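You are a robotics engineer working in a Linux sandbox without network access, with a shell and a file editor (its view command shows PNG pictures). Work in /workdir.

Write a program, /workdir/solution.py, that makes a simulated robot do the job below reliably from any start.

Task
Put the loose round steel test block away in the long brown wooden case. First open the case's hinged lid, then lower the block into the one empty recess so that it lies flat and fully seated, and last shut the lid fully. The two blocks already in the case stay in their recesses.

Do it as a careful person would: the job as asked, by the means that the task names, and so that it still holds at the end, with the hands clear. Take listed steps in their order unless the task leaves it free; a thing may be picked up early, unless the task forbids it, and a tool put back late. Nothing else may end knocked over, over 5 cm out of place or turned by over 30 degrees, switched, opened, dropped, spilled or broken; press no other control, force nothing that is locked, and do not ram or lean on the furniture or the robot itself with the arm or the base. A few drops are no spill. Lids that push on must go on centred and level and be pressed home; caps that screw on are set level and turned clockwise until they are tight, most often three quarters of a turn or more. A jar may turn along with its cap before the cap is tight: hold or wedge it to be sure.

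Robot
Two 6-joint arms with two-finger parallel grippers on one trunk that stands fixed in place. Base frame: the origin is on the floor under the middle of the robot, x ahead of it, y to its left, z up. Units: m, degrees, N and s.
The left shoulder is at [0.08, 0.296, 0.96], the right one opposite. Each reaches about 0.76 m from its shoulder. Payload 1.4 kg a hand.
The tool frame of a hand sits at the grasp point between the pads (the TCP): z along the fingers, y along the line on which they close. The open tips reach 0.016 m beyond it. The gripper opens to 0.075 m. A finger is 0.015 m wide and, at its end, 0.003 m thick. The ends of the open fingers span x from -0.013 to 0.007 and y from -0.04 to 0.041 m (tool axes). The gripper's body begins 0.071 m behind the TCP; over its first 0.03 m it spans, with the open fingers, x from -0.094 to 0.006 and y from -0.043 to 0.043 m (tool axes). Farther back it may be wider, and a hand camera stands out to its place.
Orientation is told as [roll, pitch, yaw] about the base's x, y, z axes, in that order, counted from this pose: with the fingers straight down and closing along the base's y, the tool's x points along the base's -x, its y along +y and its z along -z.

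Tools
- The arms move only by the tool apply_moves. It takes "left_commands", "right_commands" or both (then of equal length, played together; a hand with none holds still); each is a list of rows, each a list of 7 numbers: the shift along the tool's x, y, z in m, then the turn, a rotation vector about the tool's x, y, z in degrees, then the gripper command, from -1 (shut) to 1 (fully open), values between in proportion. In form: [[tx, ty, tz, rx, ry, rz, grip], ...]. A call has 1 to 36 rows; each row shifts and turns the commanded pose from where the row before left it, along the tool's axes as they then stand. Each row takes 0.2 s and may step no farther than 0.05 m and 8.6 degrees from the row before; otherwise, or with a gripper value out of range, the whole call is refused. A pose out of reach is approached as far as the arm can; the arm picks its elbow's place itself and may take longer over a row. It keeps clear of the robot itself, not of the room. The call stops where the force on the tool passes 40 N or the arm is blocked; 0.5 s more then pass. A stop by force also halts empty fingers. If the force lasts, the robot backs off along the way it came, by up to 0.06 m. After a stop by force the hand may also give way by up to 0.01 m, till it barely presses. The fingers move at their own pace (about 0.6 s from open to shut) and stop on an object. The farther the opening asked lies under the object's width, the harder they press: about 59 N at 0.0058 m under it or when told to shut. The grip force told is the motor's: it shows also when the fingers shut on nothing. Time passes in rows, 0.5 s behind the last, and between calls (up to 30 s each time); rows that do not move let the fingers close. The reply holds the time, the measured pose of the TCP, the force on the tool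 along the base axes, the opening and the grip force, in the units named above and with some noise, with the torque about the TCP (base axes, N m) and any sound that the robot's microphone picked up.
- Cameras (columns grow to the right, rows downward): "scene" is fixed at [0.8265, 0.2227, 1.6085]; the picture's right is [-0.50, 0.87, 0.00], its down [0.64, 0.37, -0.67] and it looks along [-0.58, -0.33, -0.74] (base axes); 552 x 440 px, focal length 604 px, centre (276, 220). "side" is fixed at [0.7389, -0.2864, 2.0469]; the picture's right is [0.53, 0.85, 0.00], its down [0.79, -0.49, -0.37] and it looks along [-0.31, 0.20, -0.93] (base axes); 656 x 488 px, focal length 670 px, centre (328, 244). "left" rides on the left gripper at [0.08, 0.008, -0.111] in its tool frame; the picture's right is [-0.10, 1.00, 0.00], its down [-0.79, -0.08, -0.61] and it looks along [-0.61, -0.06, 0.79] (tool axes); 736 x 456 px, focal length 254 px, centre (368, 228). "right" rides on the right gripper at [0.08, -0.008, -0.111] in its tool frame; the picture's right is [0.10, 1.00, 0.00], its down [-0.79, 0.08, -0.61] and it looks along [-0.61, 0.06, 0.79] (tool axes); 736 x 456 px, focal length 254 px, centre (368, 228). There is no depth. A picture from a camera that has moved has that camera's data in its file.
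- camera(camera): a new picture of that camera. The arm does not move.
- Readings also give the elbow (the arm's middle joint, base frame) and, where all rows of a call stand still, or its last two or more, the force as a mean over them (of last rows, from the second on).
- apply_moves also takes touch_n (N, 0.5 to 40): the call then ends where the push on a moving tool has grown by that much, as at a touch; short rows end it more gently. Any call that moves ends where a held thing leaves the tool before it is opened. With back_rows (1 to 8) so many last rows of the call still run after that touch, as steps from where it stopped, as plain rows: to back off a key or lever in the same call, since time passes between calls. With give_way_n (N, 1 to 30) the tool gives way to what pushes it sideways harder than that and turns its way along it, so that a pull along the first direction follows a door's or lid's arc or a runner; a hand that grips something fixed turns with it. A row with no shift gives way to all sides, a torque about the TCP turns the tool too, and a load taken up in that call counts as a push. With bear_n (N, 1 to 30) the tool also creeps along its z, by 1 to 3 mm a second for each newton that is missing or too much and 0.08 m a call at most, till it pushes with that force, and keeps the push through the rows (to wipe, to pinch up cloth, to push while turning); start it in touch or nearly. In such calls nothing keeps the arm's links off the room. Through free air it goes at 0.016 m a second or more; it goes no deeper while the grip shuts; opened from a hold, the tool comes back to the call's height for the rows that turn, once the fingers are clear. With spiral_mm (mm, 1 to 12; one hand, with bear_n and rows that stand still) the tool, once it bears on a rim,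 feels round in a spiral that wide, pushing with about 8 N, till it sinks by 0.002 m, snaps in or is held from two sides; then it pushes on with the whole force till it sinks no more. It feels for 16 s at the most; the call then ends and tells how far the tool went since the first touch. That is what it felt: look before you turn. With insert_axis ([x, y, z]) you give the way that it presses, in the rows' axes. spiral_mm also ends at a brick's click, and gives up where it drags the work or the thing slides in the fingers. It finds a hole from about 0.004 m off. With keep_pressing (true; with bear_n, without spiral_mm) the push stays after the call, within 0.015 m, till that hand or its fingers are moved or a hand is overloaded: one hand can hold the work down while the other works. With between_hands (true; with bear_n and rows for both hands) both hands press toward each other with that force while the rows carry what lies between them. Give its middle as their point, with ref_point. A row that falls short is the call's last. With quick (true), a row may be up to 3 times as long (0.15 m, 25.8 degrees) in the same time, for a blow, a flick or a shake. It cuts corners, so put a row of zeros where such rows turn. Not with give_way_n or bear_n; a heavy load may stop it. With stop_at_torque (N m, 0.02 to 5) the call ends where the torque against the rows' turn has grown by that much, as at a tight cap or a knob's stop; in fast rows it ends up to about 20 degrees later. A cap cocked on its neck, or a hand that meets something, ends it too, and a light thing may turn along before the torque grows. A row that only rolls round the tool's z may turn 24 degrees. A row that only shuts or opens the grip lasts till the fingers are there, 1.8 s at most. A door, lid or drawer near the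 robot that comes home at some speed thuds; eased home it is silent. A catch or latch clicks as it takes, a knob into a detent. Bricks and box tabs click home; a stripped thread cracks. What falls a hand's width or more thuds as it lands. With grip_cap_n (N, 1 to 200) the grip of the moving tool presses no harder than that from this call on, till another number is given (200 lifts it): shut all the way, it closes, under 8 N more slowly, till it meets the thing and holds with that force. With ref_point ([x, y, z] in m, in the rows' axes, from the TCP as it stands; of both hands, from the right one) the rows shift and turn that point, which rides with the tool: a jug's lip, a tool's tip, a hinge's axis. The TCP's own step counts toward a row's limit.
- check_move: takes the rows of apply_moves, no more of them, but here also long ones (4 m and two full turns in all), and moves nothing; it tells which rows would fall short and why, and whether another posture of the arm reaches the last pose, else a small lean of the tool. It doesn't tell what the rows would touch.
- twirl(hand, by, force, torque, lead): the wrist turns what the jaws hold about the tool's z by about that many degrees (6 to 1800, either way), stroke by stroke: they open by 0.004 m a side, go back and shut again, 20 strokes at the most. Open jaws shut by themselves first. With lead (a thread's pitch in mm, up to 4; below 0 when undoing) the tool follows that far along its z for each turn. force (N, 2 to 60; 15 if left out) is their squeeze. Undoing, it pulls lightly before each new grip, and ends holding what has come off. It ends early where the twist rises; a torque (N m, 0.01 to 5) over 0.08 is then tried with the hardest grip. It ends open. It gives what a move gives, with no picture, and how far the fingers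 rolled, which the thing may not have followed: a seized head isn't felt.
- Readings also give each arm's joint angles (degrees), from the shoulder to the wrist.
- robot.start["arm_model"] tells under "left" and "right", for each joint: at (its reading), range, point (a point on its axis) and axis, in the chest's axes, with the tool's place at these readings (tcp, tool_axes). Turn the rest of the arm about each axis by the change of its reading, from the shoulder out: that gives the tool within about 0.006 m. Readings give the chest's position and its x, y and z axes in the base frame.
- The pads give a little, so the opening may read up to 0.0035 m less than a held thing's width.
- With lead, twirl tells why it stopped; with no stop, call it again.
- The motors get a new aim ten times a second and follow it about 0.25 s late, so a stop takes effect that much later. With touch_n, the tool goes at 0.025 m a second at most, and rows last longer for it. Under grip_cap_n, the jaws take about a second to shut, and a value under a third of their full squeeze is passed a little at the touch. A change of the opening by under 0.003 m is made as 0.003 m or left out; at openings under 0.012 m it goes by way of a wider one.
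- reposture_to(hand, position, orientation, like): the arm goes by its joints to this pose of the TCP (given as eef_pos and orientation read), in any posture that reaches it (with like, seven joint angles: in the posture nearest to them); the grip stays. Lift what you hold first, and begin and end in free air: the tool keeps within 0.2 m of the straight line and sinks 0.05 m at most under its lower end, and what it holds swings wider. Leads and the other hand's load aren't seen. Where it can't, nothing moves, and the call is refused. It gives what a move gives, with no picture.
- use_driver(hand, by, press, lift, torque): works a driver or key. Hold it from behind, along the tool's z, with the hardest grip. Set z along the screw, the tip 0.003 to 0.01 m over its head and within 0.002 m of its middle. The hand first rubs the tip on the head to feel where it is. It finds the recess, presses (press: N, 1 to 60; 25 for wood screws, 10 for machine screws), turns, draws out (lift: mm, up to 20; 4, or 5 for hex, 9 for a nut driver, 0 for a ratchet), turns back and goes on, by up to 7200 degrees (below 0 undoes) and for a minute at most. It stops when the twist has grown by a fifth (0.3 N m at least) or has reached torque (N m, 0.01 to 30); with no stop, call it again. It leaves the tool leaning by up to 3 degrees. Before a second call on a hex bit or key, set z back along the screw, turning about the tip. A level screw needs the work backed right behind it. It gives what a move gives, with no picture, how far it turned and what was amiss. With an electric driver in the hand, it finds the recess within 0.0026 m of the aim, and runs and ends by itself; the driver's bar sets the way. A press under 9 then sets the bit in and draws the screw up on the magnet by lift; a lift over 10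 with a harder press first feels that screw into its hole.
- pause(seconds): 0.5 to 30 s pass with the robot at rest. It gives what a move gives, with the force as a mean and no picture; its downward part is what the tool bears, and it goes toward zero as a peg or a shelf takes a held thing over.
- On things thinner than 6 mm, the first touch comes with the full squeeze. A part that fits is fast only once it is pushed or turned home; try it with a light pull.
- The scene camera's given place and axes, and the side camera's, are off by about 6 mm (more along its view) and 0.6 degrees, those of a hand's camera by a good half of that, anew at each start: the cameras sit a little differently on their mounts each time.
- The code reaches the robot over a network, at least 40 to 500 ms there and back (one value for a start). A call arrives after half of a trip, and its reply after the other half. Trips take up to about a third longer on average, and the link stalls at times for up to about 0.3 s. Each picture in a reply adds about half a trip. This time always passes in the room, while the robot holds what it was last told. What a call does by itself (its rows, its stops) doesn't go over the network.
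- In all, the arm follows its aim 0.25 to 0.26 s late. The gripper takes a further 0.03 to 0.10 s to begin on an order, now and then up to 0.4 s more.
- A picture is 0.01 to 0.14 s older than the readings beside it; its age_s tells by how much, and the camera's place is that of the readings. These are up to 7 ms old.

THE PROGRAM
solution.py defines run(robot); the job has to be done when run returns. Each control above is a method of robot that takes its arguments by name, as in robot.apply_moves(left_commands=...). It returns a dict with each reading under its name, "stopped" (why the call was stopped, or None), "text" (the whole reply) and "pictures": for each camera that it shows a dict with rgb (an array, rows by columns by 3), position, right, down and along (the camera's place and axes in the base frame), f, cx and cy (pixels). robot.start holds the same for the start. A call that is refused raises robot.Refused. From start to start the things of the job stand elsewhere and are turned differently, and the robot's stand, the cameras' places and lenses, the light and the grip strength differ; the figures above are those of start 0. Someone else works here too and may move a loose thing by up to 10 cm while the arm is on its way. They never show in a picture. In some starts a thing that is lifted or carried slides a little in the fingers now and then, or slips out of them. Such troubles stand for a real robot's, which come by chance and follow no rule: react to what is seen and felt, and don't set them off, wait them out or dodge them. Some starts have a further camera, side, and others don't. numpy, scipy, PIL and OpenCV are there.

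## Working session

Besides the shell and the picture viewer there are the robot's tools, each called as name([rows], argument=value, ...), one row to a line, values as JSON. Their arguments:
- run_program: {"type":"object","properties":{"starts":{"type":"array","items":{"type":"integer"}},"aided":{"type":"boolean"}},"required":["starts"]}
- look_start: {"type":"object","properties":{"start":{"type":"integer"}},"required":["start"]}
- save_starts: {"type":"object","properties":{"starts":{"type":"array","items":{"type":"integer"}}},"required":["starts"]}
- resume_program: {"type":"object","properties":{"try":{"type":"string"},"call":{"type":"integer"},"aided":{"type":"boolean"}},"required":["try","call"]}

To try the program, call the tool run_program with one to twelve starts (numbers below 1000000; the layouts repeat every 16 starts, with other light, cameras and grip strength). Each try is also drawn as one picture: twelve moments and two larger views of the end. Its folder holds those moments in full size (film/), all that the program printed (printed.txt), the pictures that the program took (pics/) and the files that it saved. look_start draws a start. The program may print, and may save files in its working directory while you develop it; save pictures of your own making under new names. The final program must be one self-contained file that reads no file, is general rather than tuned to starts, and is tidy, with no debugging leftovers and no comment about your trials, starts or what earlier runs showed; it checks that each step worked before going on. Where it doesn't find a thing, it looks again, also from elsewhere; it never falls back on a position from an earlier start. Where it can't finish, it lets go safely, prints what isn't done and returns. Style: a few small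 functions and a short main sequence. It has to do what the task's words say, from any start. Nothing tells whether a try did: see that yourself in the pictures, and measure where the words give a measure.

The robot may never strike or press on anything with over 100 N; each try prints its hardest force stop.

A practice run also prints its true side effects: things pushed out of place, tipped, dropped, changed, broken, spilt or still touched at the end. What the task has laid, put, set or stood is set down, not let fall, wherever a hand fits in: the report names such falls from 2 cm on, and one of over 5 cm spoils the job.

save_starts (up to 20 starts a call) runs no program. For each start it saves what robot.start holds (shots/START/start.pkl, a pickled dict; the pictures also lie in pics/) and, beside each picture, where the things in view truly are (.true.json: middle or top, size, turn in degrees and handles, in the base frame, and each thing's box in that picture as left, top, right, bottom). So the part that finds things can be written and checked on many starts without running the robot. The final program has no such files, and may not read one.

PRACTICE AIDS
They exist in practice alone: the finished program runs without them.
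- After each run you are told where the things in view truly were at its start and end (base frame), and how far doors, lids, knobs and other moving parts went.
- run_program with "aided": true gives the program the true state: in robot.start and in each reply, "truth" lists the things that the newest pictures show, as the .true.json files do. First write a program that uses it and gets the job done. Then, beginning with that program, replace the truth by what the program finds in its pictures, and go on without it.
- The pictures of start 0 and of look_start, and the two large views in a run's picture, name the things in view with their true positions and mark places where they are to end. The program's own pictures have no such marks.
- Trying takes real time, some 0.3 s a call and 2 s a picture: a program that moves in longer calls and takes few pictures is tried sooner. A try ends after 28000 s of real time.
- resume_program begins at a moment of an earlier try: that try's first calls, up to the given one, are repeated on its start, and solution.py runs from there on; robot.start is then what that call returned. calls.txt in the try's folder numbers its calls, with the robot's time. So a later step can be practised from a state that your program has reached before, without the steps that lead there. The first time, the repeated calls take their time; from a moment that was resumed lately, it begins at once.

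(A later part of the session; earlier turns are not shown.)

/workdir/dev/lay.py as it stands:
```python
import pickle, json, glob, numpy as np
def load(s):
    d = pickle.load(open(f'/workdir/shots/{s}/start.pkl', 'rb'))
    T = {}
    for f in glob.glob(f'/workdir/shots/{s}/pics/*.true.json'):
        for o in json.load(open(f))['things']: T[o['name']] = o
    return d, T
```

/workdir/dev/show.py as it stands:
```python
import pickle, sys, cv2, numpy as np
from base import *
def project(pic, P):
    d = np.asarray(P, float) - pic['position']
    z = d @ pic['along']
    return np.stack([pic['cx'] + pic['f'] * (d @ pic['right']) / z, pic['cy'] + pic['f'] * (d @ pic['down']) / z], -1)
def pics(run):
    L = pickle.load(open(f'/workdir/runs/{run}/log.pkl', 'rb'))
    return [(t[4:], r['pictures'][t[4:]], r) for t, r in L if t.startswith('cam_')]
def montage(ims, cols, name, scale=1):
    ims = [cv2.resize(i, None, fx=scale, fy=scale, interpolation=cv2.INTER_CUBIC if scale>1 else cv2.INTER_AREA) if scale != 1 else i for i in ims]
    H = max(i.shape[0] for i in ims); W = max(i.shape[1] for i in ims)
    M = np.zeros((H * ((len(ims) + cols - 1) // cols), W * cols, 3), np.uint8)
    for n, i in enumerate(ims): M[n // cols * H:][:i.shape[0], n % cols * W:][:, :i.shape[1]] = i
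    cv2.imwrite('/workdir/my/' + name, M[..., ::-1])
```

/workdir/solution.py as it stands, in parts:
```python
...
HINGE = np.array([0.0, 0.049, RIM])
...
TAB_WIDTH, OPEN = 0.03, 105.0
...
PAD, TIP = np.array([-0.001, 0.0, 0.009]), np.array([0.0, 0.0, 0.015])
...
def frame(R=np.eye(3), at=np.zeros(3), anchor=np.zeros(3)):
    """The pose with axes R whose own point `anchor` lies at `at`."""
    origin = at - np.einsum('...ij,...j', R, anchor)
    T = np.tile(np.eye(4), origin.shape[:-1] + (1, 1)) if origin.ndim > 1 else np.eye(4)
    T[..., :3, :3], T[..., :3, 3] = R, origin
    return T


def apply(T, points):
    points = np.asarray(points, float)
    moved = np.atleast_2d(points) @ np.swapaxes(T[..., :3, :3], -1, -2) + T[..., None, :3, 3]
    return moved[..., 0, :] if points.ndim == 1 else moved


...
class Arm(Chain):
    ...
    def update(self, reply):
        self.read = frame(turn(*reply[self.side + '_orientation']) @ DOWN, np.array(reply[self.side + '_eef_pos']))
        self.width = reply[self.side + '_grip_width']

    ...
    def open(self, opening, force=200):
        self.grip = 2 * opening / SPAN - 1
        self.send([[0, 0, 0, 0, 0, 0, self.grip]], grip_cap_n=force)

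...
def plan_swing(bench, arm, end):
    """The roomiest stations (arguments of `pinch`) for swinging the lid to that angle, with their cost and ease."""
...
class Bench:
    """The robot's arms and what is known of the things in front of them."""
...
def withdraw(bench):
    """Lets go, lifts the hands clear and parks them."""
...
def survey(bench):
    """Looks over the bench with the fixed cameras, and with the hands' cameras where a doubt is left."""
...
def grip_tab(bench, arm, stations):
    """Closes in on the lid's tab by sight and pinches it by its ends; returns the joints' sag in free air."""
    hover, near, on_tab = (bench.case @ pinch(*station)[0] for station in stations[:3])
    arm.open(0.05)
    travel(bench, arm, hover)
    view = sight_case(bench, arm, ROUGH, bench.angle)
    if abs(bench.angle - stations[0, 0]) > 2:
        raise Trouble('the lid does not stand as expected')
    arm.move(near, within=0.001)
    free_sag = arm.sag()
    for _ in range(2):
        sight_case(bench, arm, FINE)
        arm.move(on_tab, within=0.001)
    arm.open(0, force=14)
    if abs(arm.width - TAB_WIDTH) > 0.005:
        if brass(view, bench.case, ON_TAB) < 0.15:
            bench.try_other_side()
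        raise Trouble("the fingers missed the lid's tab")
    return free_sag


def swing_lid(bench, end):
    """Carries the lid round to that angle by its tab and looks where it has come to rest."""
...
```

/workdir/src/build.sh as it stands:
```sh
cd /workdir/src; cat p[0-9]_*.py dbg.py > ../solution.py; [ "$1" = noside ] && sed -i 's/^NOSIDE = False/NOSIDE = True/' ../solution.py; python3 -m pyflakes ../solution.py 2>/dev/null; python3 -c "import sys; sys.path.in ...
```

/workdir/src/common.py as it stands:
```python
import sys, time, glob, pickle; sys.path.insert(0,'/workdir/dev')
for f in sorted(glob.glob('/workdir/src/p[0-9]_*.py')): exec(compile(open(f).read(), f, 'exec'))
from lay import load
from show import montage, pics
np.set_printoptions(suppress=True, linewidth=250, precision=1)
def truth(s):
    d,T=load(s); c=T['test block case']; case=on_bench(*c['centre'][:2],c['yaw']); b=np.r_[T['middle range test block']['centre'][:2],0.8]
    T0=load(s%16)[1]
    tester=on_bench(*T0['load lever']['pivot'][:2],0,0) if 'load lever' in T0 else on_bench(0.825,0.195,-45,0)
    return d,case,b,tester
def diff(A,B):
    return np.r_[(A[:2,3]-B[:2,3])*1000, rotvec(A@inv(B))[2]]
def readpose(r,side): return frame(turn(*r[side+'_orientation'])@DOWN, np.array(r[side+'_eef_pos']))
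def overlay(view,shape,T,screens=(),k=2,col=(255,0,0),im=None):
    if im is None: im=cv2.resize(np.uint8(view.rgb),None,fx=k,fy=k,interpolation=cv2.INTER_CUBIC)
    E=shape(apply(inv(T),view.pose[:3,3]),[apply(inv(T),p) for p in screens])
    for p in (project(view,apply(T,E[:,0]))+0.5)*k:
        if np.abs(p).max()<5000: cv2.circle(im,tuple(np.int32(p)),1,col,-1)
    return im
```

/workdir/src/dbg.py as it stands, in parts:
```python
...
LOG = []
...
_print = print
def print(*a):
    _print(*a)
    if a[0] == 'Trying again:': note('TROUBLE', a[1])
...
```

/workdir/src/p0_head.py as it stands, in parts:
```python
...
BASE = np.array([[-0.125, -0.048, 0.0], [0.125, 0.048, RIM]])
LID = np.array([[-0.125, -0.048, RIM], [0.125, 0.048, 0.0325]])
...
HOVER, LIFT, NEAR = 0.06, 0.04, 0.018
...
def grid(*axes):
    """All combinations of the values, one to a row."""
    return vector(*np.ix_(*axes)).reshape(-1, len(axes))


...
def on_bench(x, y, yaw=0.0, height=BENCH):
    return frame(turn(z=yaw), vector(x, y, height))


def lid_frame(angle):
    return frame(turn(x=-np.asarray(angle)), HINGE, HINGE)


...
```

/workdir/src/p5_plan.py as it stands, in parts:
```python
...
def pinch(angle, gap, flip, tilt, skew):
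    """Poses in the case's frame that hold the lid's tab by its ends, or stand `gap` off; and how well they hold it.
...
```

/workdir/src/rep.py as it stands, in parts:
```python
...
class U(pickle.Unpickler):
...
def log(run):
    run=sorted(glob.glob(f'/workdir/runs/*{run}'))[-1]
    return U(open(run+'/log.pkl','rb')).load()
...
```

View /workdir/my/s717.png

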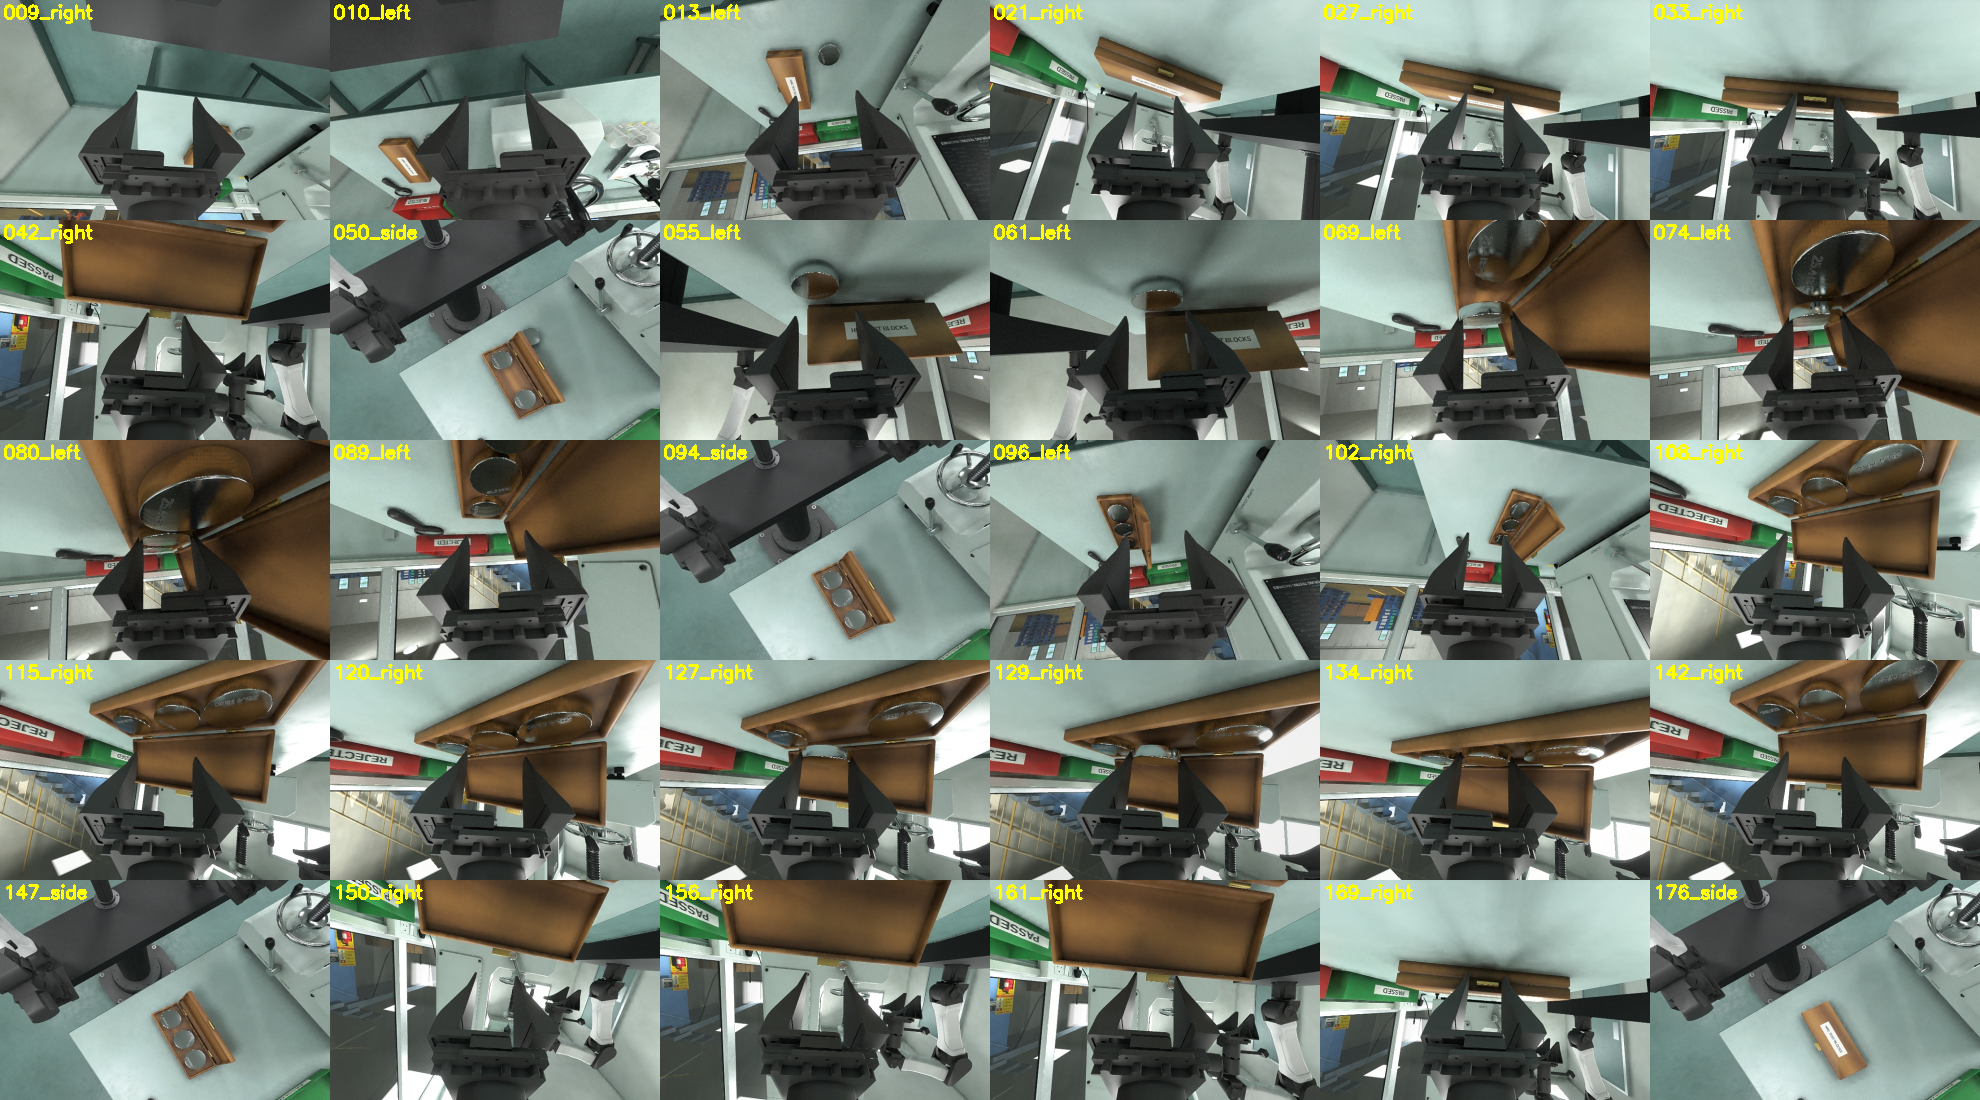

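View /workdir/my/s706.png

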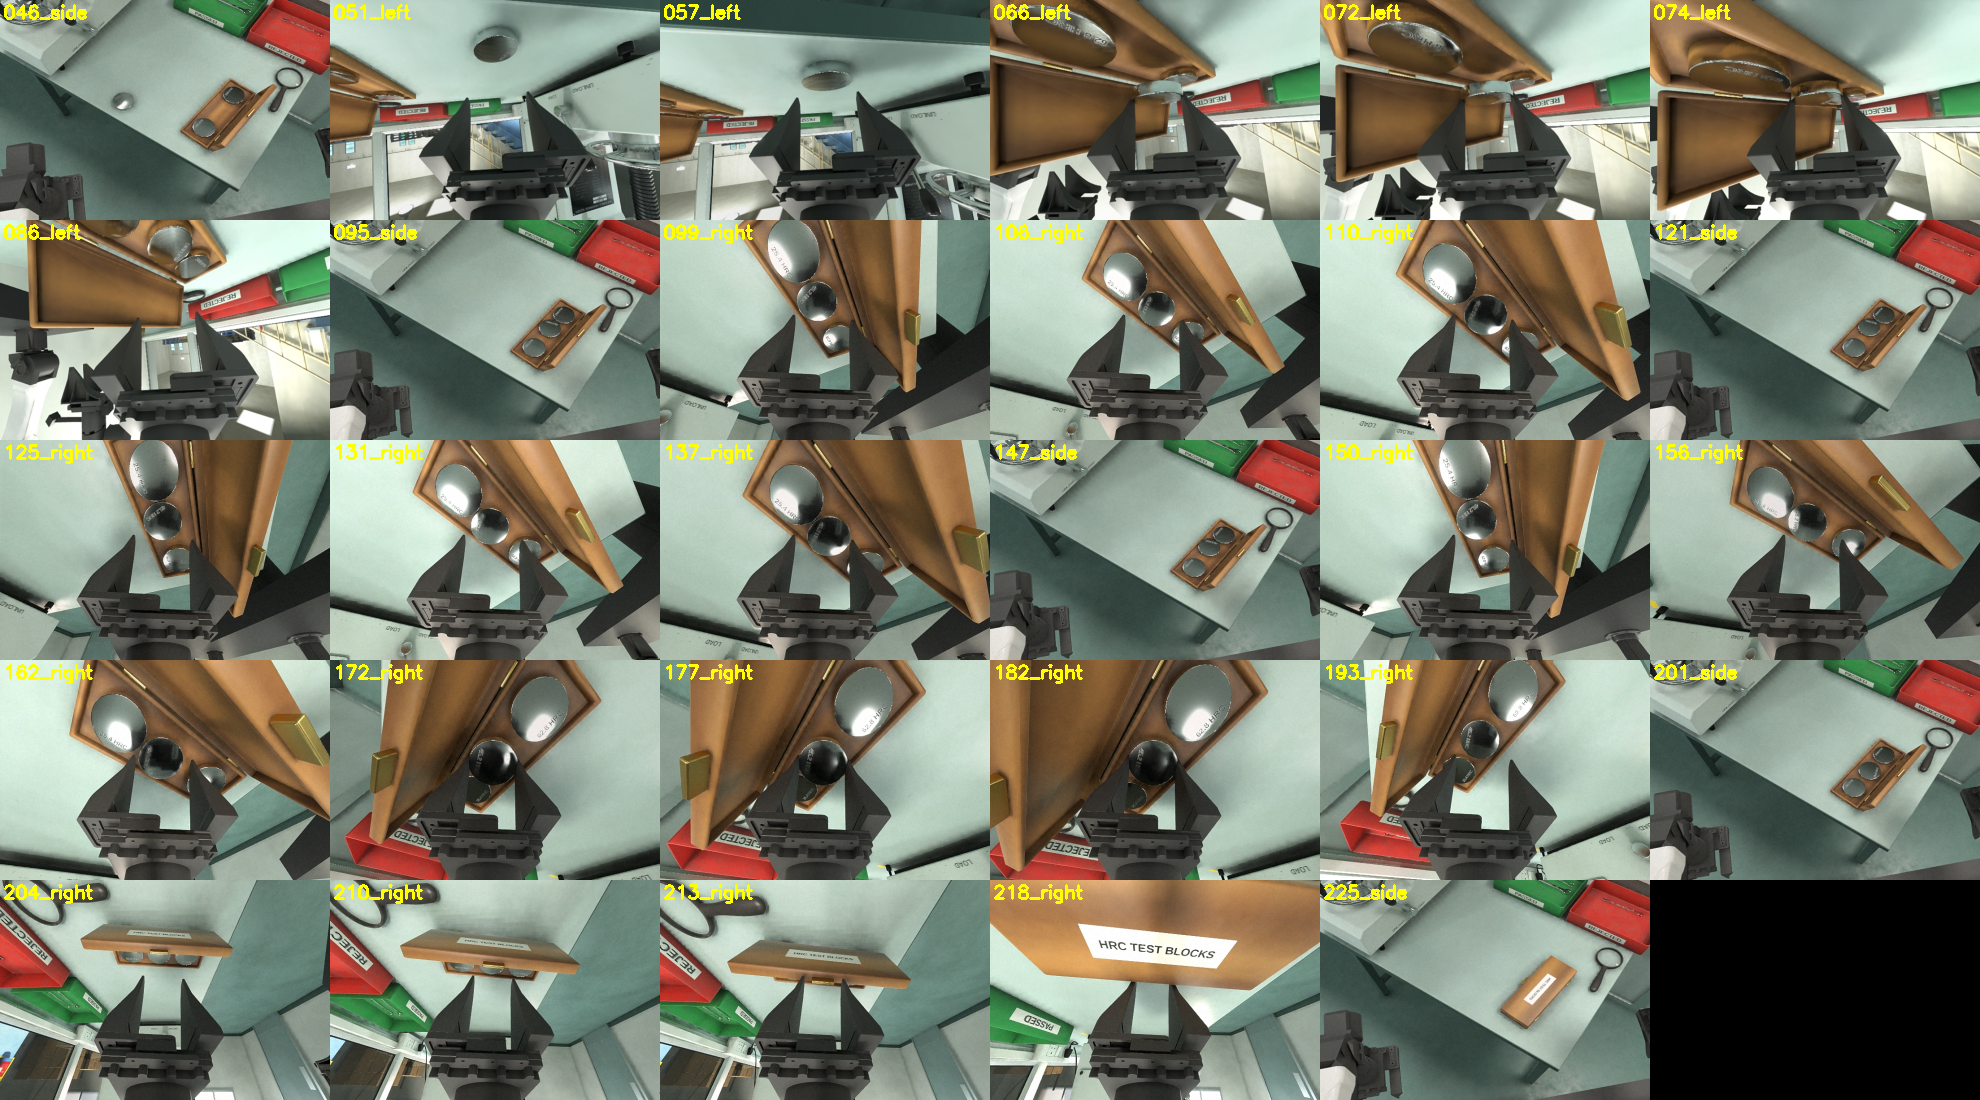

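View /workdir/my/s709.png

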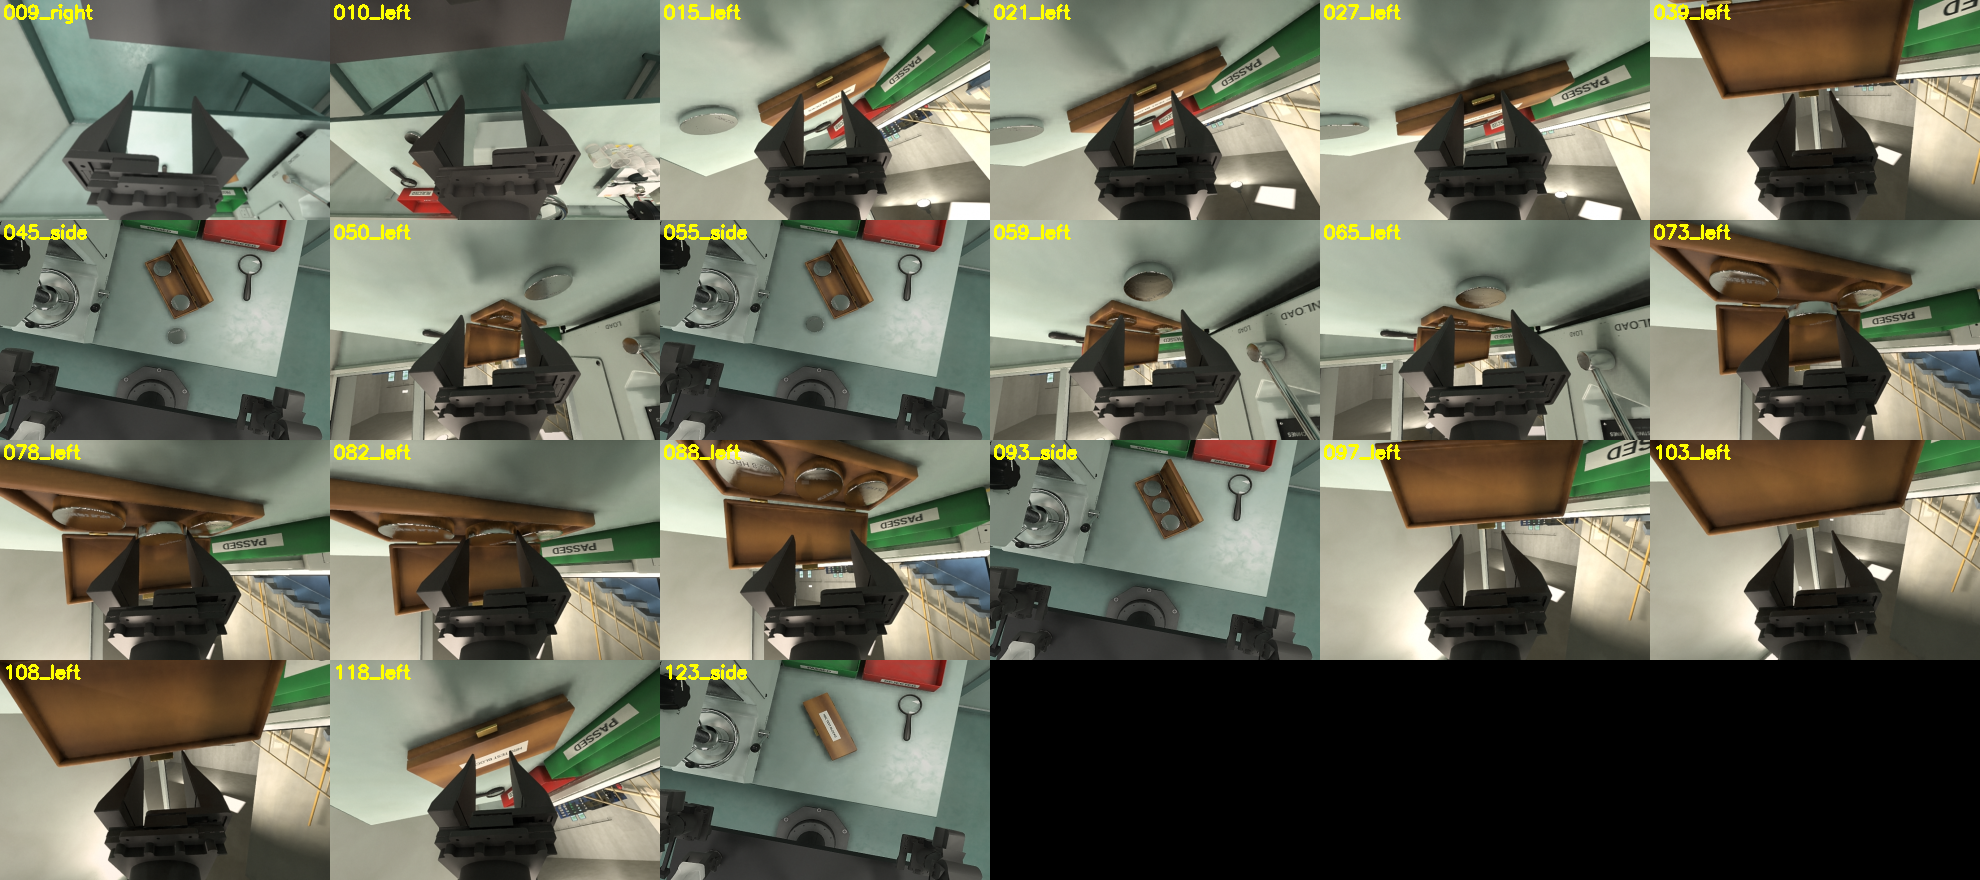

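```bash
cd /workdir/src; cat > hook6.py <<'EOF'

DEPTH = [0.0]
def _run(robot):
    bench = Bench(robot); out = []
    for depth in (0.0015, 0, 0.003, 0, 0.003, 0.0015):
        for end in (OPEN, 0):
            try:
                withdraw(bench); bench.seated = True; survey(bench)
                if bench.angle == end: continue
                DEPTH[0] = depth; n = len(LOG)
                for a in bench.arms: a.mishaps = 0
                swing_lid(bench, end); res = 'ok'
            except Trouble as t:
                res = 'slip' if 'left the tool' in str(t) else str(t)[:22]
            thud = any(k == 'apply_moves' and 'thud' in r['text'] for k, r in LOG[n:])
            out.append(f"{depth*1000:.1f}{'O' if end else 'C'}:{res}{'~'*thud}>{bench.angle:.0f}")
    withdraw(bench); _print(' '.join(out))
EOF
sh build.sh; sed -i 's/arm.move(on_tab, within=0.001)/arm.move(on_tab @ frame(at=DEPTH[0] * UP), within=0.001)/' ../solution.py; cat hook6.py >> ../solution.py; grep -c "DEPTH" ../solution.py
```

```text
3
```

run_program(starts=[708,709,613,618,661,666])

```text
start 708: the program ran to its end; ended at 686 s after 291 calls; force stops 0; side effects: none; picture: runs/039_start708/film.png
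truly, at the start (base frame, m): block case lid middle [0.582, 0.173, 0.828], turned to -0.0 degrees (shut 0.0, open 105.0); middle range test block middle [0.358, 0.079, 0.806], turned 68.0 degrees; block case top [0.582, 0.173, 0.807], turned -70.0 degrees; load lever middle [0.466, 0.311, 0.942], turned to -0.0 degrees (shut 0.0, open 60.0); handwheel middle [0.424, 0.45, 1.009], turned to -0.0 degrees (shut -1350.0, open 1560.0); anvil middle [0.428, 0.45, 1.129], slid to -0.0 (shut -0.03, open 0.035); magnifying glass middle [0.67, -0.169, 0.809], turned 5.0 degrees; test block case middle [0.582, 0.173, 0.808], turned -70.0 degrees; load dial middle [0.45, 0.322, 1.41], turned to 60.0 degrees (shut -60.0, open 60.0)
truly, at the end (base frame, m): block case lid middle [0.583, 0.175, 0.828], turned to -0.0 degrees (shut 0.0, open 105.0); middle range test block middle [0.358, 0.079, 0.806], turned 68.0 degrees; block case top [0.583, 0.175, 0.807], turned -69.0 degrees; handwheel middle [0.424, 0.45, 1.009], turned to -0.0 degrees (shut -1350.0, open 1560.0); load lever middle [0.466, 0.311, 0.942], turned to -0.0 degrees (shut 0.0, open 60.0); anvil middle [0.428, 0.45, 1.129], slid to -0.0 (shut -0.03, open 0.035); low range test block middle [0.557, 0.246, 0.813], turned -69.0 degrees; test block case middle [0.583, 0.175, 0.808], turned -69.0 degrees
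truly, parts that move: block case lid turns from 0 (shut) to 105 (open) degrees: -0 at the start, -0 to 105 on the way, -0 at the end; load lever turns from 0 (shut) to 60 (open) degrees: -0 at the start, -0 to -0 on the way, -0 at the end; handwheel turns from -1350 (shut) to 1560 (open) degrees: -0 at the start, -0 to -0 on the way, -0 at the end; anvil slides from -30 (shut) to 35 (open) mm: -0 at the start, -0 to -0 on the way, -0 at the end; load dial turns from -60 (shut) to 60 (open) degrees: 60 at the start, 60 to 60 on the way, 60 at the end; spare wall switch turns from 0 (shut) to 10 (open) degrees: -0 at the start, -0 to -0 on the way, -0 at the end; hardness tester wall switch turns from 0 (shut) to 10 (open) degrees: 10 at the start, 10 to 10 on the way, 10 at the end
1.5O:ok>105 1.5C:slip~>0 0.0O:ok>105 0.0C:ok>0 3.0O:ok>105 3.0C:ok>0 0.0O:ok>105 0.0C:slip~>0 3.0O:ok>105 3.0C:ok~>0 1.5O:ok>105 1.5C:ok>0
t 686.2

start 709: the program ran to its end; ended at 782 s after 307 calls; force stops 0; side effects: none; picture: runs/039_start709/film.png
truly, at the start (base frame, m): block case lid middle [0.631, 0.015, 0.828], turned to -0.0 degrees (shut 0.0, open 105.0); middle range test block middle [0.441, -0.043, 0.806], turned 119.0 degrees; block case top [0.631, 0.015, 0.807], turned -143.0 degrees; load lever middle [0.516, 0.211, 0.942], turned to -0.0 degrees (shut 0.0, open 60.0); handwheel middle [0.475, 0.35, 1.009], turned to -0.0 degrees (shut -1350.0, open 1560.0); anvil middle [0.478, 0.35, 1.129], slid to -0.0 (shut -0.03, open 0.035); diamond indenter middle [0.478, 0.35, 1.256], slid to -0.0 (shut 0.0, open 0.005); test block case middle [0.631, 0.015, 0.808], turned -143.0 degrees; load dial middle [0.5, 0.222, 1.41], turned to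 60.0 degrees (shut -60.0, open 60.0)
truly, at the end (base frame, m): block case lid middle [0.619, 0.027, 0.828], turned to -0.0 degrees (shut 0.0, open 105.0); middle range test block middle [0.441, -0.043, 0.806], turned 119.0 degrees; block case top [0.619, 0.027, 0.807], turned -144.0 degrees; handwheel middle [0.475, 0.35, 1.009], turned to -0.0 degrees (shut -1350.0, open 1560.0); anvil middle [0.478, 0.35, 1.129], slid to -0.0 (shut -0.03, open 0.035); load lever middle [0.516, 0.211, 0.942], turned to -0.0 degrees (shut 0.0, open 60.0); diamond indenter middle [0.478, 0.35, 1.256], slid to -0.0 (shut 0.0, open 0.005)
truly, parts that move: block case lid turns from 0 (shut) to 105 (open) degrees: -0 at the start, -0 to 105 on the way, -0 at the end; load lever turns from 0 (shut) to 60 (open) degrees: -0 at the start, -0 to -0 on the way, -0 at the end; handwheel turns from -1350 (shut) to 1560 (open) degrees: -0 at the start, -0 to -0 on the way, -0 at the end; anvil slides from -30 (shut) to 35 (open) mm: -0 at the start, -0 to -0 on the way, -0 at the end; diamond indenter slides from 0 (shut) to 5 (open) mm: -0 at the start, -0 to -0 on the way, -0 at the end; load dial turns from -60 (shut) to 60 (open) degrees: 60 at the start, 60 to 60 on the way, 60 at the end
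1.5O:ok>105 1.5C:slip~>0 0.0O:ok>105 0.0C:slip~>0 3.0O:ok>105 3.0C:ok~>0 0.0O:ok>105 0.0C:ok~>0 3.0O:ok>105 3.0C:slip~>0 1.5O:ok>105 1.5C:ok>0
t 782.3

start 613: the program ran to its end; ended at 778 s after 293 calls; force stops 0; side effects: none; picture: runs/039_start613/film.png
truly, at the start (base frame, m): block case lid middle [0.631, 0.015, 0.828], turned to -0.0 degrees (shut 0.0, open 105.0); middle range test block middle [0.441, -0.043, 0.806], turned 119.0 degrees; block case top [0.631, 0.015, 0.807], turned -143.0 degrees; load lever middle [0.516, 0.211, 0.942], turned to -0.0 degrees (shut 0.0, open 60.0); handwheel middle [0.475, 0.35, 1.009], turned to -0.0 degrees (shut -1350.0, open 1560.0); anvil middle [0.478, 0.35, 1.129], slid to -0.0 (shut -0.03, open 0.035); test block case middle [0.631, 0.015, 0.808], turned -143.0 degrees
truly, at the end (base frame, m): block case lid middle [0.626, 0.018, 0.828], turned to -0.0 degrees (shut 0.0, open 105.0); middle range test block middle [0.441, -0.043, 0.806], turned 119.0 degrees; block case top [0.626, 0.017, 0.807], turned -143.0 degrees; handwheel middle [0.475, 0.35, 1.009], turned to -0.0 degrees (shut -1350.0, open 1560.0); anvil middle [0.478, 0.35, 1.129], slid to -0.0 (shut -0.03, open 0.035); load lever middle [0.516, 0.211, 0.942], turned to -0.0 degrees (shut 0.0, open 60.0)
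truly, parts that move: block case lid turns from 0 (shut) to 105 (open) degrees: -0 at the start, -0 to 105 on the way, -0 at the end; load lever turns from 0 (shut) to 60 (open) degrees: -0 at the start, -0 to -0 on the way, -0 at the end; handwheel turns from -1350 (shut) to 1560 (open) degrees: -0 at the start, -0 to -0 on the way, -0 at the end; anvil slides from -30 (shut) to 35 (open) mm: -0 at the start, -0 to -0 on the way, -0 at the end
1.5O:ok>105 1.5C:slip~>0 0.0O:ok>105 0.0C:slip~>0 3.0O:the case does not show>0 3.0C:the lid does not stand>74 0.0O:ok>105 0.0C:slip~>0 3.0O:ok>105 3.0C:ok>0 1.5O:ok>105 1.5C:ok>0
t 777.6

start 618: the program ran to its end; ended at 495 s after 216 calls; force stops 0; side effects: none; picture: runs/039_start618/film.png
truly, at the start (base frame, m): block case lid middle [0.553, -0.11, 0.828], turned to -0.0 degrees (shut 0.0, open 105.0); middle range test block middle [0.454, 0.065, 0.806], turned -63.0 degrees; block case top [0.553, -0.11, 0.807], turned 25.0 degrees; handwheel middle [0.475, 0.35, 1.009], turned to -0.0 degrees (shut -1350.0, open 1560.0); anvil middle [0.478, 0.35, 1.129], slid to -0.0 (shut -0.03, open 0.035); load lever middle [0.516, 0.211, 0.942], turned to -0.0 degrees (shut 0.0, open 60.0); test block case middle [0.553, -0.11, 0.808], turned 25.0 degrees
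truly, at the end (base frame, m): block case lid middle [0.567, -0.1, 0.828], turned to -0.0 degrees (shut 0.0, open 105.0); middle range test block middle [0.454, 0.065, 0.806], turned -63.0 degrees; block case top [0.567, -0.099, 0.807], turned 20.0 degrees; handwheel middle [0.475, 0.35, 1.009], turned to -0.0 degrees (shut -1350.0, open 1560.0); anvil middle [0.478, 0.35, 1.129], slid to -0.0 (shut -0.03, open 0.035); load lever middle [0.516, 0.211, 0.942], turned to -0.0 degrees (shut 0.0, open 60.0)
truly, parts that move: block case lid turns from 0 (shut) to 105 (open) degrees: -0 at the start, -0 to 105 on the way, -0 at the end; handwheel turns from -1350 (shut) to 1560 (open) degrees: -0 at the start, -0 to -0 on the way, -0 at the end; anvil slides from -30 (shut) to 35 (open) mm: -0 at the start, -0 to -0 on the way, -0 at the end; load lever turns from 0 (shut) to 60 (open) degrees: -0 at the start, -0 to -0 on the way, -0 at the end; diamond indenter slides from 0 (shut) to 5 (open) mm: -0 at the start, -0 to -0 on the way, -0 at the end
solution.py:660: RuntimeWarning: overflow encountered in exp
  costs = np.exp(np.where(gaps == HOVER, 1, 0) - 3 * ease) + 1000 * (ease < 0.1) + twist * (gaps == 0)
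1.5O:slip>105 1.5C:ok>0 0.0O:slip~>0 3.0O:slip>105 3.0C:ok~>0 0.0O:slip>86 0.0C:the fingers missed the>86 3.0O:the lid does not stand>78 3.0C:ok~>0 1.5O:no arm can work the li>0
t 490.5

start 661: the program ran to its end; ended at 642 s after 266 calls; force stops 0; side effects: none; picture: runs/039_start661/film.png
truly, at the start (base frame, m): block case lid middle [0.631, 0.015, 0.828], turned to -0.0 degrees (shut 0.0, open 105.0); middle range test block middle [0.441, -0.043, 0.806], turned 119.0 degrees; block case top [0.631, 0.015, 0.807], turned -143.0 degrees; load lever middle [0.516, 0.211, 0.942], turned to -0.0 degrees (shut 0.0, open 60.0); handwheel middle [0.475, 0.35, 1.009], turned to -0.0 degrees (shut -1350.0, open 1560.0); anvil middle [0.478, 0.35, 1.129], slid to -0.0 (shut -0.03, open 0.035); test block case middle [0.631, 0.015, 0.808], turned -143.0 degrees; load dial middle [0.5, 0.222, 1.41], turned to 60.0 degrees (shut -60.0, open 60.0)
truly, at the end (base frame, m): block case lid middle [0.631, 0.023, 0.828], turned to -0.0 degrees (shut 0.0, open 105.0); middle range test block middle [0.441, -0.043, 0.806], turned 119.0 degrees; block case top [0.631, 0.022, 0.807], turned -143.0 degrees; handwheel middle [0.475, 0.35, 1.009], turned to -0.0 degrees (shut -1350.0, open 1560.0); anvil middle [0.478, 0.35, 1.129], slid to -0.0 (shut -0.03, open 0.035); load lever middle [0.516, 0.211, 0.942], turned to -0.0 degrees (shut 0.0, open 60.0)
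truly, parts that move: block case lid turns from 0 (shut) to 105 (open) degrees: -0 at the start, -0 to 105 on the way, -0 at the end; load lever turns from 0 (shut) to 60 (open) degrees: -0 at the start, -0 to -0 on the way, -0 at the end; handwheel turns from -1350 (shut) to 1560 (open) degrees: -0 at the start, -0 to -0 on the way, -0 at the end; anvil slides from -30 (shut) to 35 (open) mm: -0 at the start, -0 to -0 on the way, -0 at the end; load dial turns from -60 (shut) to 60 (open) degrees: 60 at the start, 60 to 60 on the way, 60 at the end
1.5O:slip>105 1.5C:slip~>0 0.0O:ok>105 0.0C:ok>0 3.0O:ok>105 3.0C:slip>0 0.0O:slip~>0 3.0O:ok>105 3.0C:slip~>0 1.5O:ok>105 1.5C:slip~>0
t 642.4

start 666: the program ran to its end; ended at 219 s after 103 calls; force stops 0; side effects: none; picture: runs/039_start666/film.png
truly, at the start (base frame, m): block case lid middle [0.553, -0.11, 0.828], turned to -0.0 degrees (shut 0.0, open 105.0); middle range test block middle [0.454, 0.065, 0.806], turned -63.0 degrees; block case top [0.553, -0.11, 0.807], turned 25.0 degrees; handwheel middle [0.475, 0.35, 1.009], turned to -0.0 degrees (shut -1350.0, open 1560.0); anvil middle [0.478, 0.35, 1.129], slid to -0.0 (shut -0.03, open 0.035); load lever middle [0.516, 0.211, 0.942], turned to -0.0 degrees (shut 0.0, open 60.0); test block case middle [0.553, -0.11, 0.808], turned 25.0 degrees
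truly, at the end (base frame, m): block case lid middle [0.56, -0.107, 0.828], turned to -0.0 degrees (shut 0.0, open 105.0); middle range test block middle [0.454, 0.065, 0.806], turned -63.0 degrees; block case top [0.56, -0.107, 0.807], turned 23.0 degrees; handwheel middle [0.475, 0.35, 1.009], turned to -0.0 degrees (shut -1350.0, open 1560.0); anvil middle [0.478, 0.35, 1.129], slid to -0.0 (shut -0.03, open 0.035); load lever middle [0.516, 0.211, 0.942], turned to -0.0 degrees (shut 0.0, open 60.0)
truly, parts that move: block case lid turns from 0 (shut) to 105 (open) degrees: -0 at the start, -0 to 105 on the way, -0 at the end; handwheel turns from -1350 (shut) to 1560 (open) degrees: -0 at the start, -0 to -0 on the way, -0 at the end; anvil slides from -30 (shut) to 35 (open) mm: -0 at the start, -0 to -0 on the way, -0 at the end; load lever turns from 0 (shut) to 60 (open) degrees: -0 at the start, -0 to -0 on the way, -0 at the end
1.5O:ok>105 1.5C:the fingers missed the>105 0.0C:ok~>0 3.0O:no arm can work the li>0 0.0O:no arm can work the li>0 3.0O:no arm can work the li>0 1.5O:no arm can work the li>0
t 196.8
```

```bash
cd /workdir/src; cp bak/final2.py ../solution.py; cat > t_sl2.py <<'EOF'
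exec(open('common.py').read())
from rep import U
import re
for run in sorted(glob.glob(f'/workdir/runs/{sys.argv[1]}_start*')):
    s=int(run.split('start')[1]); L=U(open(run+'/log.pkl','rb')).load(); d,case,b,tester=truth(s%16); sw=None; out=[]
    for k,r in L:
        if k!='apply_moves': continue
        side='left' if 'left_commands' in r['args'] else 'right'; rows=r['args'][side+'_commands']
        p=apply(inv(case),apply(readpose(r,side),TIP))-HINGE; ang=np.degrees(np.arctan2(p[2],-p[1]))
        if rows[-1][6]<0:
            if sw is None: sw=dict(a0=ang,w0=r[side+'_grip_width'],f=r[side+'_grasp_force'],n=0)
            else: sw['n']+=len(rows)
            sw.update(a=ang,w=r[side+'_grip_width'],stop=r['stopped'],side=side)
        elif sw:
            out.append(f"{sw['side'][0]}{sw['a0']:.0f}>{sw['a']:.0f}{'X' if sw['stop'] else ''} w{sw['w0']*1000:.1f} f{sw['f']:.0f}"); sw=None
    print(s,' | '.join(out))
EOF
python3 t_sl2.py 039
cat > t_l10.py <<'EOF'
exec(open('common.py').read())
class R: pass
for s in (10,5,4):
  d,case,b,tester=truth(s); r=R(); r.start=d
  for off in ([0,0],[.007,.003],[.014,.01],[-.007,-.003],[0,-.01]) if s==10 else ([0,0],):
    W=Bench(r); W.case,W.tester=frame(at=np.r_[off,0])@case,tester; res=[]
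    for W.angle,end in ((0.,OPEN),(OPEN,0)):
        c,st,e,a=min([(*plan_swing(W,a,end),a) for a in W.arms],key=lambda p:p[0]); res.append(f'{a.side} {e:.2f} tilt {st[2:-2:2,3].astype(int)} skew {st[2:-2:2,4].astype(int)}')
    print(s,off,*res,sep=' | ')
EOF
python3 t_l10.py
```

```text
613 l8>104 w29.9 f14 | l108>49X w29.9 f14 | l11>103 w28.7 f15 | l107>52X w29.6 f16 | l7>75X w28.7 f14 | l78>99 w29.6 f14 | l107>34X w29.6 f16 | l8>103 w29.6 f15 | l109>11 w29.6 f16 | l8>101 w29.6 f15 | l107>11 w29.6 f14
618 r2>93X w29.7 f16 | r107>1 w27.6 f12 | r3>21X w29.7 f15 | r1>103X w29.7 f16 | r105>-0 w27.6 f16 | r3>94X w29.4 f16 | r86>86 w0.0 f17 | r78>2 w27.6 f11
661 l7>98X w29.9 f15 | l110>16X w29.9 f15 | l8>102 w29.6 f14 | l106>11 w29.9 f16 | l7>101 w29.9 f15 | l107>11X w29.6 f16 | l9>46X w29.6 f15 | l7>102 w29.9 f15 | l108>50X w29.9 f15 | l8>100 w29.6 f15 | l106>11X w29.6 f16
666 r0>101 w29.5 f16 | r108>108 w0.0 f9 | r108>2 w27.7 f16
708 l5>101 w29.6 f16 | l113>52X w29.6 f15 | l7>102 w29.6 f15 | l108>6 w29.6 f12 | l5>101 w29.6 f17 | l109>6 w29.9 f16 | l6>102 w29.6 f15 | l108>37X w29.6 f15 | l6>102 w29.6 f15 | l110>7 w29.6 f15 | l6>102 w29.6 f16 | l108>6 w29.9 f16
709 l9>105 w29.7 f15 | l109>28X w29.7 f15 | l8>104 w29.7 f15 | l108>29X w29.7 f15 | l7>100 w29.7 f12 | l106>10 w29.7 f15 | l8>97 w28.6 f15 | l103>9 w29.7 f16 | l5>98 w29.7 f15 | l104>14X w29.7 f14 | l6>98 w29.7 f15 | l103>10 w29.7 f15
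10 | [0, 0] | right 0.56 tilt [ 20  15  10 -10 -30 -50] skew [-12 -12 -18 -18 -18 -24] | right 0.56 tilt [-55 -40 -20   0  15  15] skew [-30 -24 -18 -18 -18 -12]
10 | [0.007, 0.003] | right 0.56 tilt [ 20  20   5 -10 -30 -50] skew [-12 -18 -18 -18 -24 -24] | right 0.56 tilt [-55 -40 -20   0  15  15] skew [-30 -24 -18 -18 -18 -12]
10 | [0.014, 0.01] | right 0.56 tilt [ 35  20   5 -15 -30 -55] skew [-18 -18 -18 -18 -24 -24] | right 0.56 tilt [-55 -40 -20  -5  10  30] skew [-30 -24 -24 -18 -18 -18]
10 | [-0.007, -0.003] | right 0.75 tilt [ 25  15   5  -5 -25 -50] skew [-12 -12 -12 -18 -18 -24] | right 0.75 tilt [-60 -40 -15   0  10  20] skew [-24 -18 -18 -18 -12 -12]
10 | [0, -0.01] | right 0.84 tilt [ 20  10   5  -5 -25 -50] skew [-12 -12 -18 -18 -18 -24] | right 0.84 tilt [-60 -40 -15   0   5  15] skew [-24 -18 -18 -18 -12 -12]
5 | [0, 0] | left 0.33 tilt [40 30 40 55 65 65] skew [18  6  0  0  0  0] | left 0.33 tilt [70 65 60 45 35 25] skew [ 0  0  0  0  0 12]
4 | [0, 0] | left 1.48 tilt [45 45 45 45 50 50] skew [0 0 0 0 0 0] | left 1.48 tilt [50 50 45 45 45 45] skew [0 0 0 0 0 0]
```

```bash
cd /workdir/src; python3 rep.py 039_start666 q | grep -v "plan_route\|  grip" | cut -c1-110 | head -48; echo; python3 rep.py 039_start618 q | grep "find_\|plan_swing\|right_way" | tail -9
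```

```text
find_tester [546.2 239.8   1.2]
find_case [ 561.  -107.5 -155.3] 0.0 0.92
right_way_round 2 -0.32
plan_swing right 3.21 0.56
plan_swing left 2010.41 -0.48
 fit#4 case 1.00 n198 a0.0 [-6.3  0.2  2.1] [1.4 0.  1. ]
 fit#5 case 0.95 n181 a0.0 [ 0.9 -0.3  0.3] [0.1 0.2 0.2]
 fit#6 case 0.92 n192 a0.0 [-0.1 -0.3 -1.1] [ 0.2  0.3 -0. ]
 fit#7 case 1.00 n194 a105.0 [-4.6 -0.6 -0.6] [-0.1  0.  -0.8]
lid 105.0
find_case [ 555.8 -105.6   25.5] 105.0 0.81
find_block [ 547.8 -102.8    0. ] 0.22
find_block [ 486.3 -138.8    0. ] 0.98
find_block [624.4 -75.1   0. ] 0.98
plan_swing right 3.01 0.56
plan_swing left 2008.42 -0.48
 fit#10 case 0.83 n201 a105.0 [-3.8 -3.3 -0.1] [ 1.5  0.9 -0.5]
 fit#11 case 0.88 n162 a105.0 [ 2.6 -0.1 -1. ] [-0.5 -0.1 -0.6]
 fit#12 case 0.78 n192 a105.0 [-1.7  1.3 -0.5] [0.  0.1 0.2]
find_case [ 562.3 -102.5   22.8] 105.0 0.81
find_case [ 562.5 -102.5   22.8] 105.0 0.81
plan_swing right 3.7 0.5
plan_swing left 2010.4 -0.48
 fit#17 case 0.87 n166 a105.0 [-4.7 -4.1 -0.2] [ 1.3  1.  -0.4]
 fit#18 case 0.86 n132 a105.0 [ 1.8  1.  -0.4] [ 0.1 -0.3 -0.2]
 fit#19 case 0.78 n193 a105.0 [-2.5  0.5  0.5] [ 0.1 -0.   0.3]
   !! 180.4 None ['heard: thud']
 fit#20 case 0.89 n235 a0.0 [ 3.1 -0.7  1.5] [ 0.3 -0.7  0.3]
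lid 0.0
find_case [ 567.5 -103.3 -158.8] 0.0 0.92
right_way_round 2 -0.32
plan_swing right 1103.82 -1.2
plan_swing left 2010.55 -0.48
find_case [ 567.5 -103.3   21.2] 0.0 0.92
right_way_round 2 0.32
find_case [ 567.5 -103.3 -158.8] 0.0 0.92
right_way_round 2 -0.32
plan_swing right 1103.82 -1.2
plan_swing left 2010.55 -0.48
find_case [ 567.5 -103.3   21.2] 0.0 0.92
right_way_round 2 0.32
find_case [ 567.5 -103.3 -158.8] 0.0 0.92
right_way_round 2 -0.32
plan_swing right 1103.82 -1.2
plan_swing left 2010.55 -0.48
find_case [ 567.5 -103.3   21.2] 0.0 0.92
right_way_round 2 0.32
find_case [ 567.5 -103.3   21.2] 0.0 0.92

find_case [ 570.2 -101.    20. ] 82.0 0.67
plan_swing right 3.13 0.61
plan_swing left 3013.02 -0.48
find_case [ 569. -100.   20.] 0.0 0.91
right_way_round 2 0.32
plan_swing right 2267.32 -1.52
plan_swing left 2010.6 -0.48
find_case [ 569. -100.   20.] 0.0 0.91
right_way_round 2 0.32
```

```bash
cd /workdir/src; cat t_rng.py | head -20; cat > t_cliff.py <<'EOF'
exec(open('common.py').read())
class R: pass
d,case,b,tester=truth(10); r=R(); r.start=d; W=Bench(r); W.tester=tester; W.angle=0.; a=W.arms[0]
np.set_printoptions(precision=2)
def parts(W,arm,end):
    case, boxes = W.case, W.boxes(arm)
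    angles, gaps = np.pad(np.linspace(W.angle, end, 12), 2, 'edge'), np.r_[HOVER, NEAR, np.zeros(12), NEAR, HOVER]
    styles = grid([0, 180], np.arange(-90, 91, 5), np.arange(-30, 31, 6))
    T, hold = pinch(angles, gaps, *styles.T[..., None])
    ease = np.minimum(hold, arm.ease(case @ T, boxes + [(case, BASE), (case @ lid_frame(angles), LID)], 0.045))
    ok=~(np.abs(styles[:,None]-styles)>[0,15,6]).any(-1); m=ease[:,0]
    for e in ease.T[1:]: m=np.minimum(np.where(ok,m,-99).max(1),e)
    return ease.max(0), m.max()
for p in ((.553,-.110,25),(.561,-.1075,24.7),(.5625,-.1025,22.8),(.5675,-.1033,21.2),(.569,-.1,20),(.575,-.1,18)):
    W.case=on_bench(*p); c,st,e=plan_swing(W,a,OPEN); best,mm=parts(W,a,OPEN)
    print(p,'ease %.2f maxmin %.2f'%(e,mm),best,st[:4,3],st[:4,4])
EOF
python3 t_cliff.py
```

```text
exec(open('t_plan.py').read().split('for s in range')[0])
for s in range(16):
  d,case,b,tester=truth(s); r=R(); r.start=d
  W=B(); W.case,W.tester=case,tester; W.arms=[Arm(r,x) for x in ('right','left')]
  for arm in W.arms:
    angles=np.array([0,30,60,90,105.]); gaps=angles*0
    for flip in (0,180):
      styles=grid([flip],np.arange(-75,86,5),[0])
      T,hold=pinch(angles,gaps,*styles.T[...,None])
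      e=arm.ease(case@T,W.boxes(arm)+[(case,BASE),(case@lid_frame(angles),LID)],0.045)
      ok=e>0.45
      if ok.any(0).all(): print(s,arm.side,flip,[(int(styles[o,1].min()),int(styles[o,1].max())) for o in ok.T])
(0.553, -0.11, 25) ease 0.56 maxmin 1.21 [2.   2.   1.51 1.62 1.63 1.62 1.63 1.59 1.56 1.56 1.57 1.58 1.62 1.68 2.   2.  ] [10. 15. 20. 15.] [-18. -18. -12. -12.]
(0.561, -0.1075, 24.7) ease 0.56 maxmin 1.09 [2.   2.   1.51 1.62 1.63 1.62 1.58 1.54 1.55 1.56 1.57 1.52 1.62 1.61 2.   2.  ] [10. 15. 20. 15.] [-18. -18. -12. -12.]
(0.5625, -0.1025, 22.8) ease 0.50 maxmin 0.50 [2.   2.   1.51 1.62 1.63 1.62 1.58 1.54 1.55 1.56 1.47 1.51 1.65 1.66 2.   2.  ] [20. 25. 35. 30.] [-24. -24. -18. -18.]
(0.5675, -0.1033, 21.2) ease -1.20 maxmin -0.45 [2.   2.   1.51 1.62 1.63 1.62 1.58 1.54 1.54 1.46 1.47 1.51 1.65 1.67 2.   2.  ] [ 5. 10. 15. 15.] [-24. -24. -24. -24.]
(0.569, -0.1, 20) ease -1.52 maxmin -1.17 [2.   2.   1.51 1.62 1.63 1.62 1.58 1.54 1.5  1.46 1.47 1.51 1.65 1.68 2.   2.  ] [25. 30. 40. 30.] [-24. -24. -18. -18.]
(0.575, -0.1, 18) ease -1.66 maxmin -1.09 [2.   2.   1.51 1.62 1.63 1.62 1.58 1.54 1.5  1.46 1.41 1.58 1.67 1.68 2.   2.  ] [10. 10. 15. 15.] [-24. -24. -24. -24.]
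```

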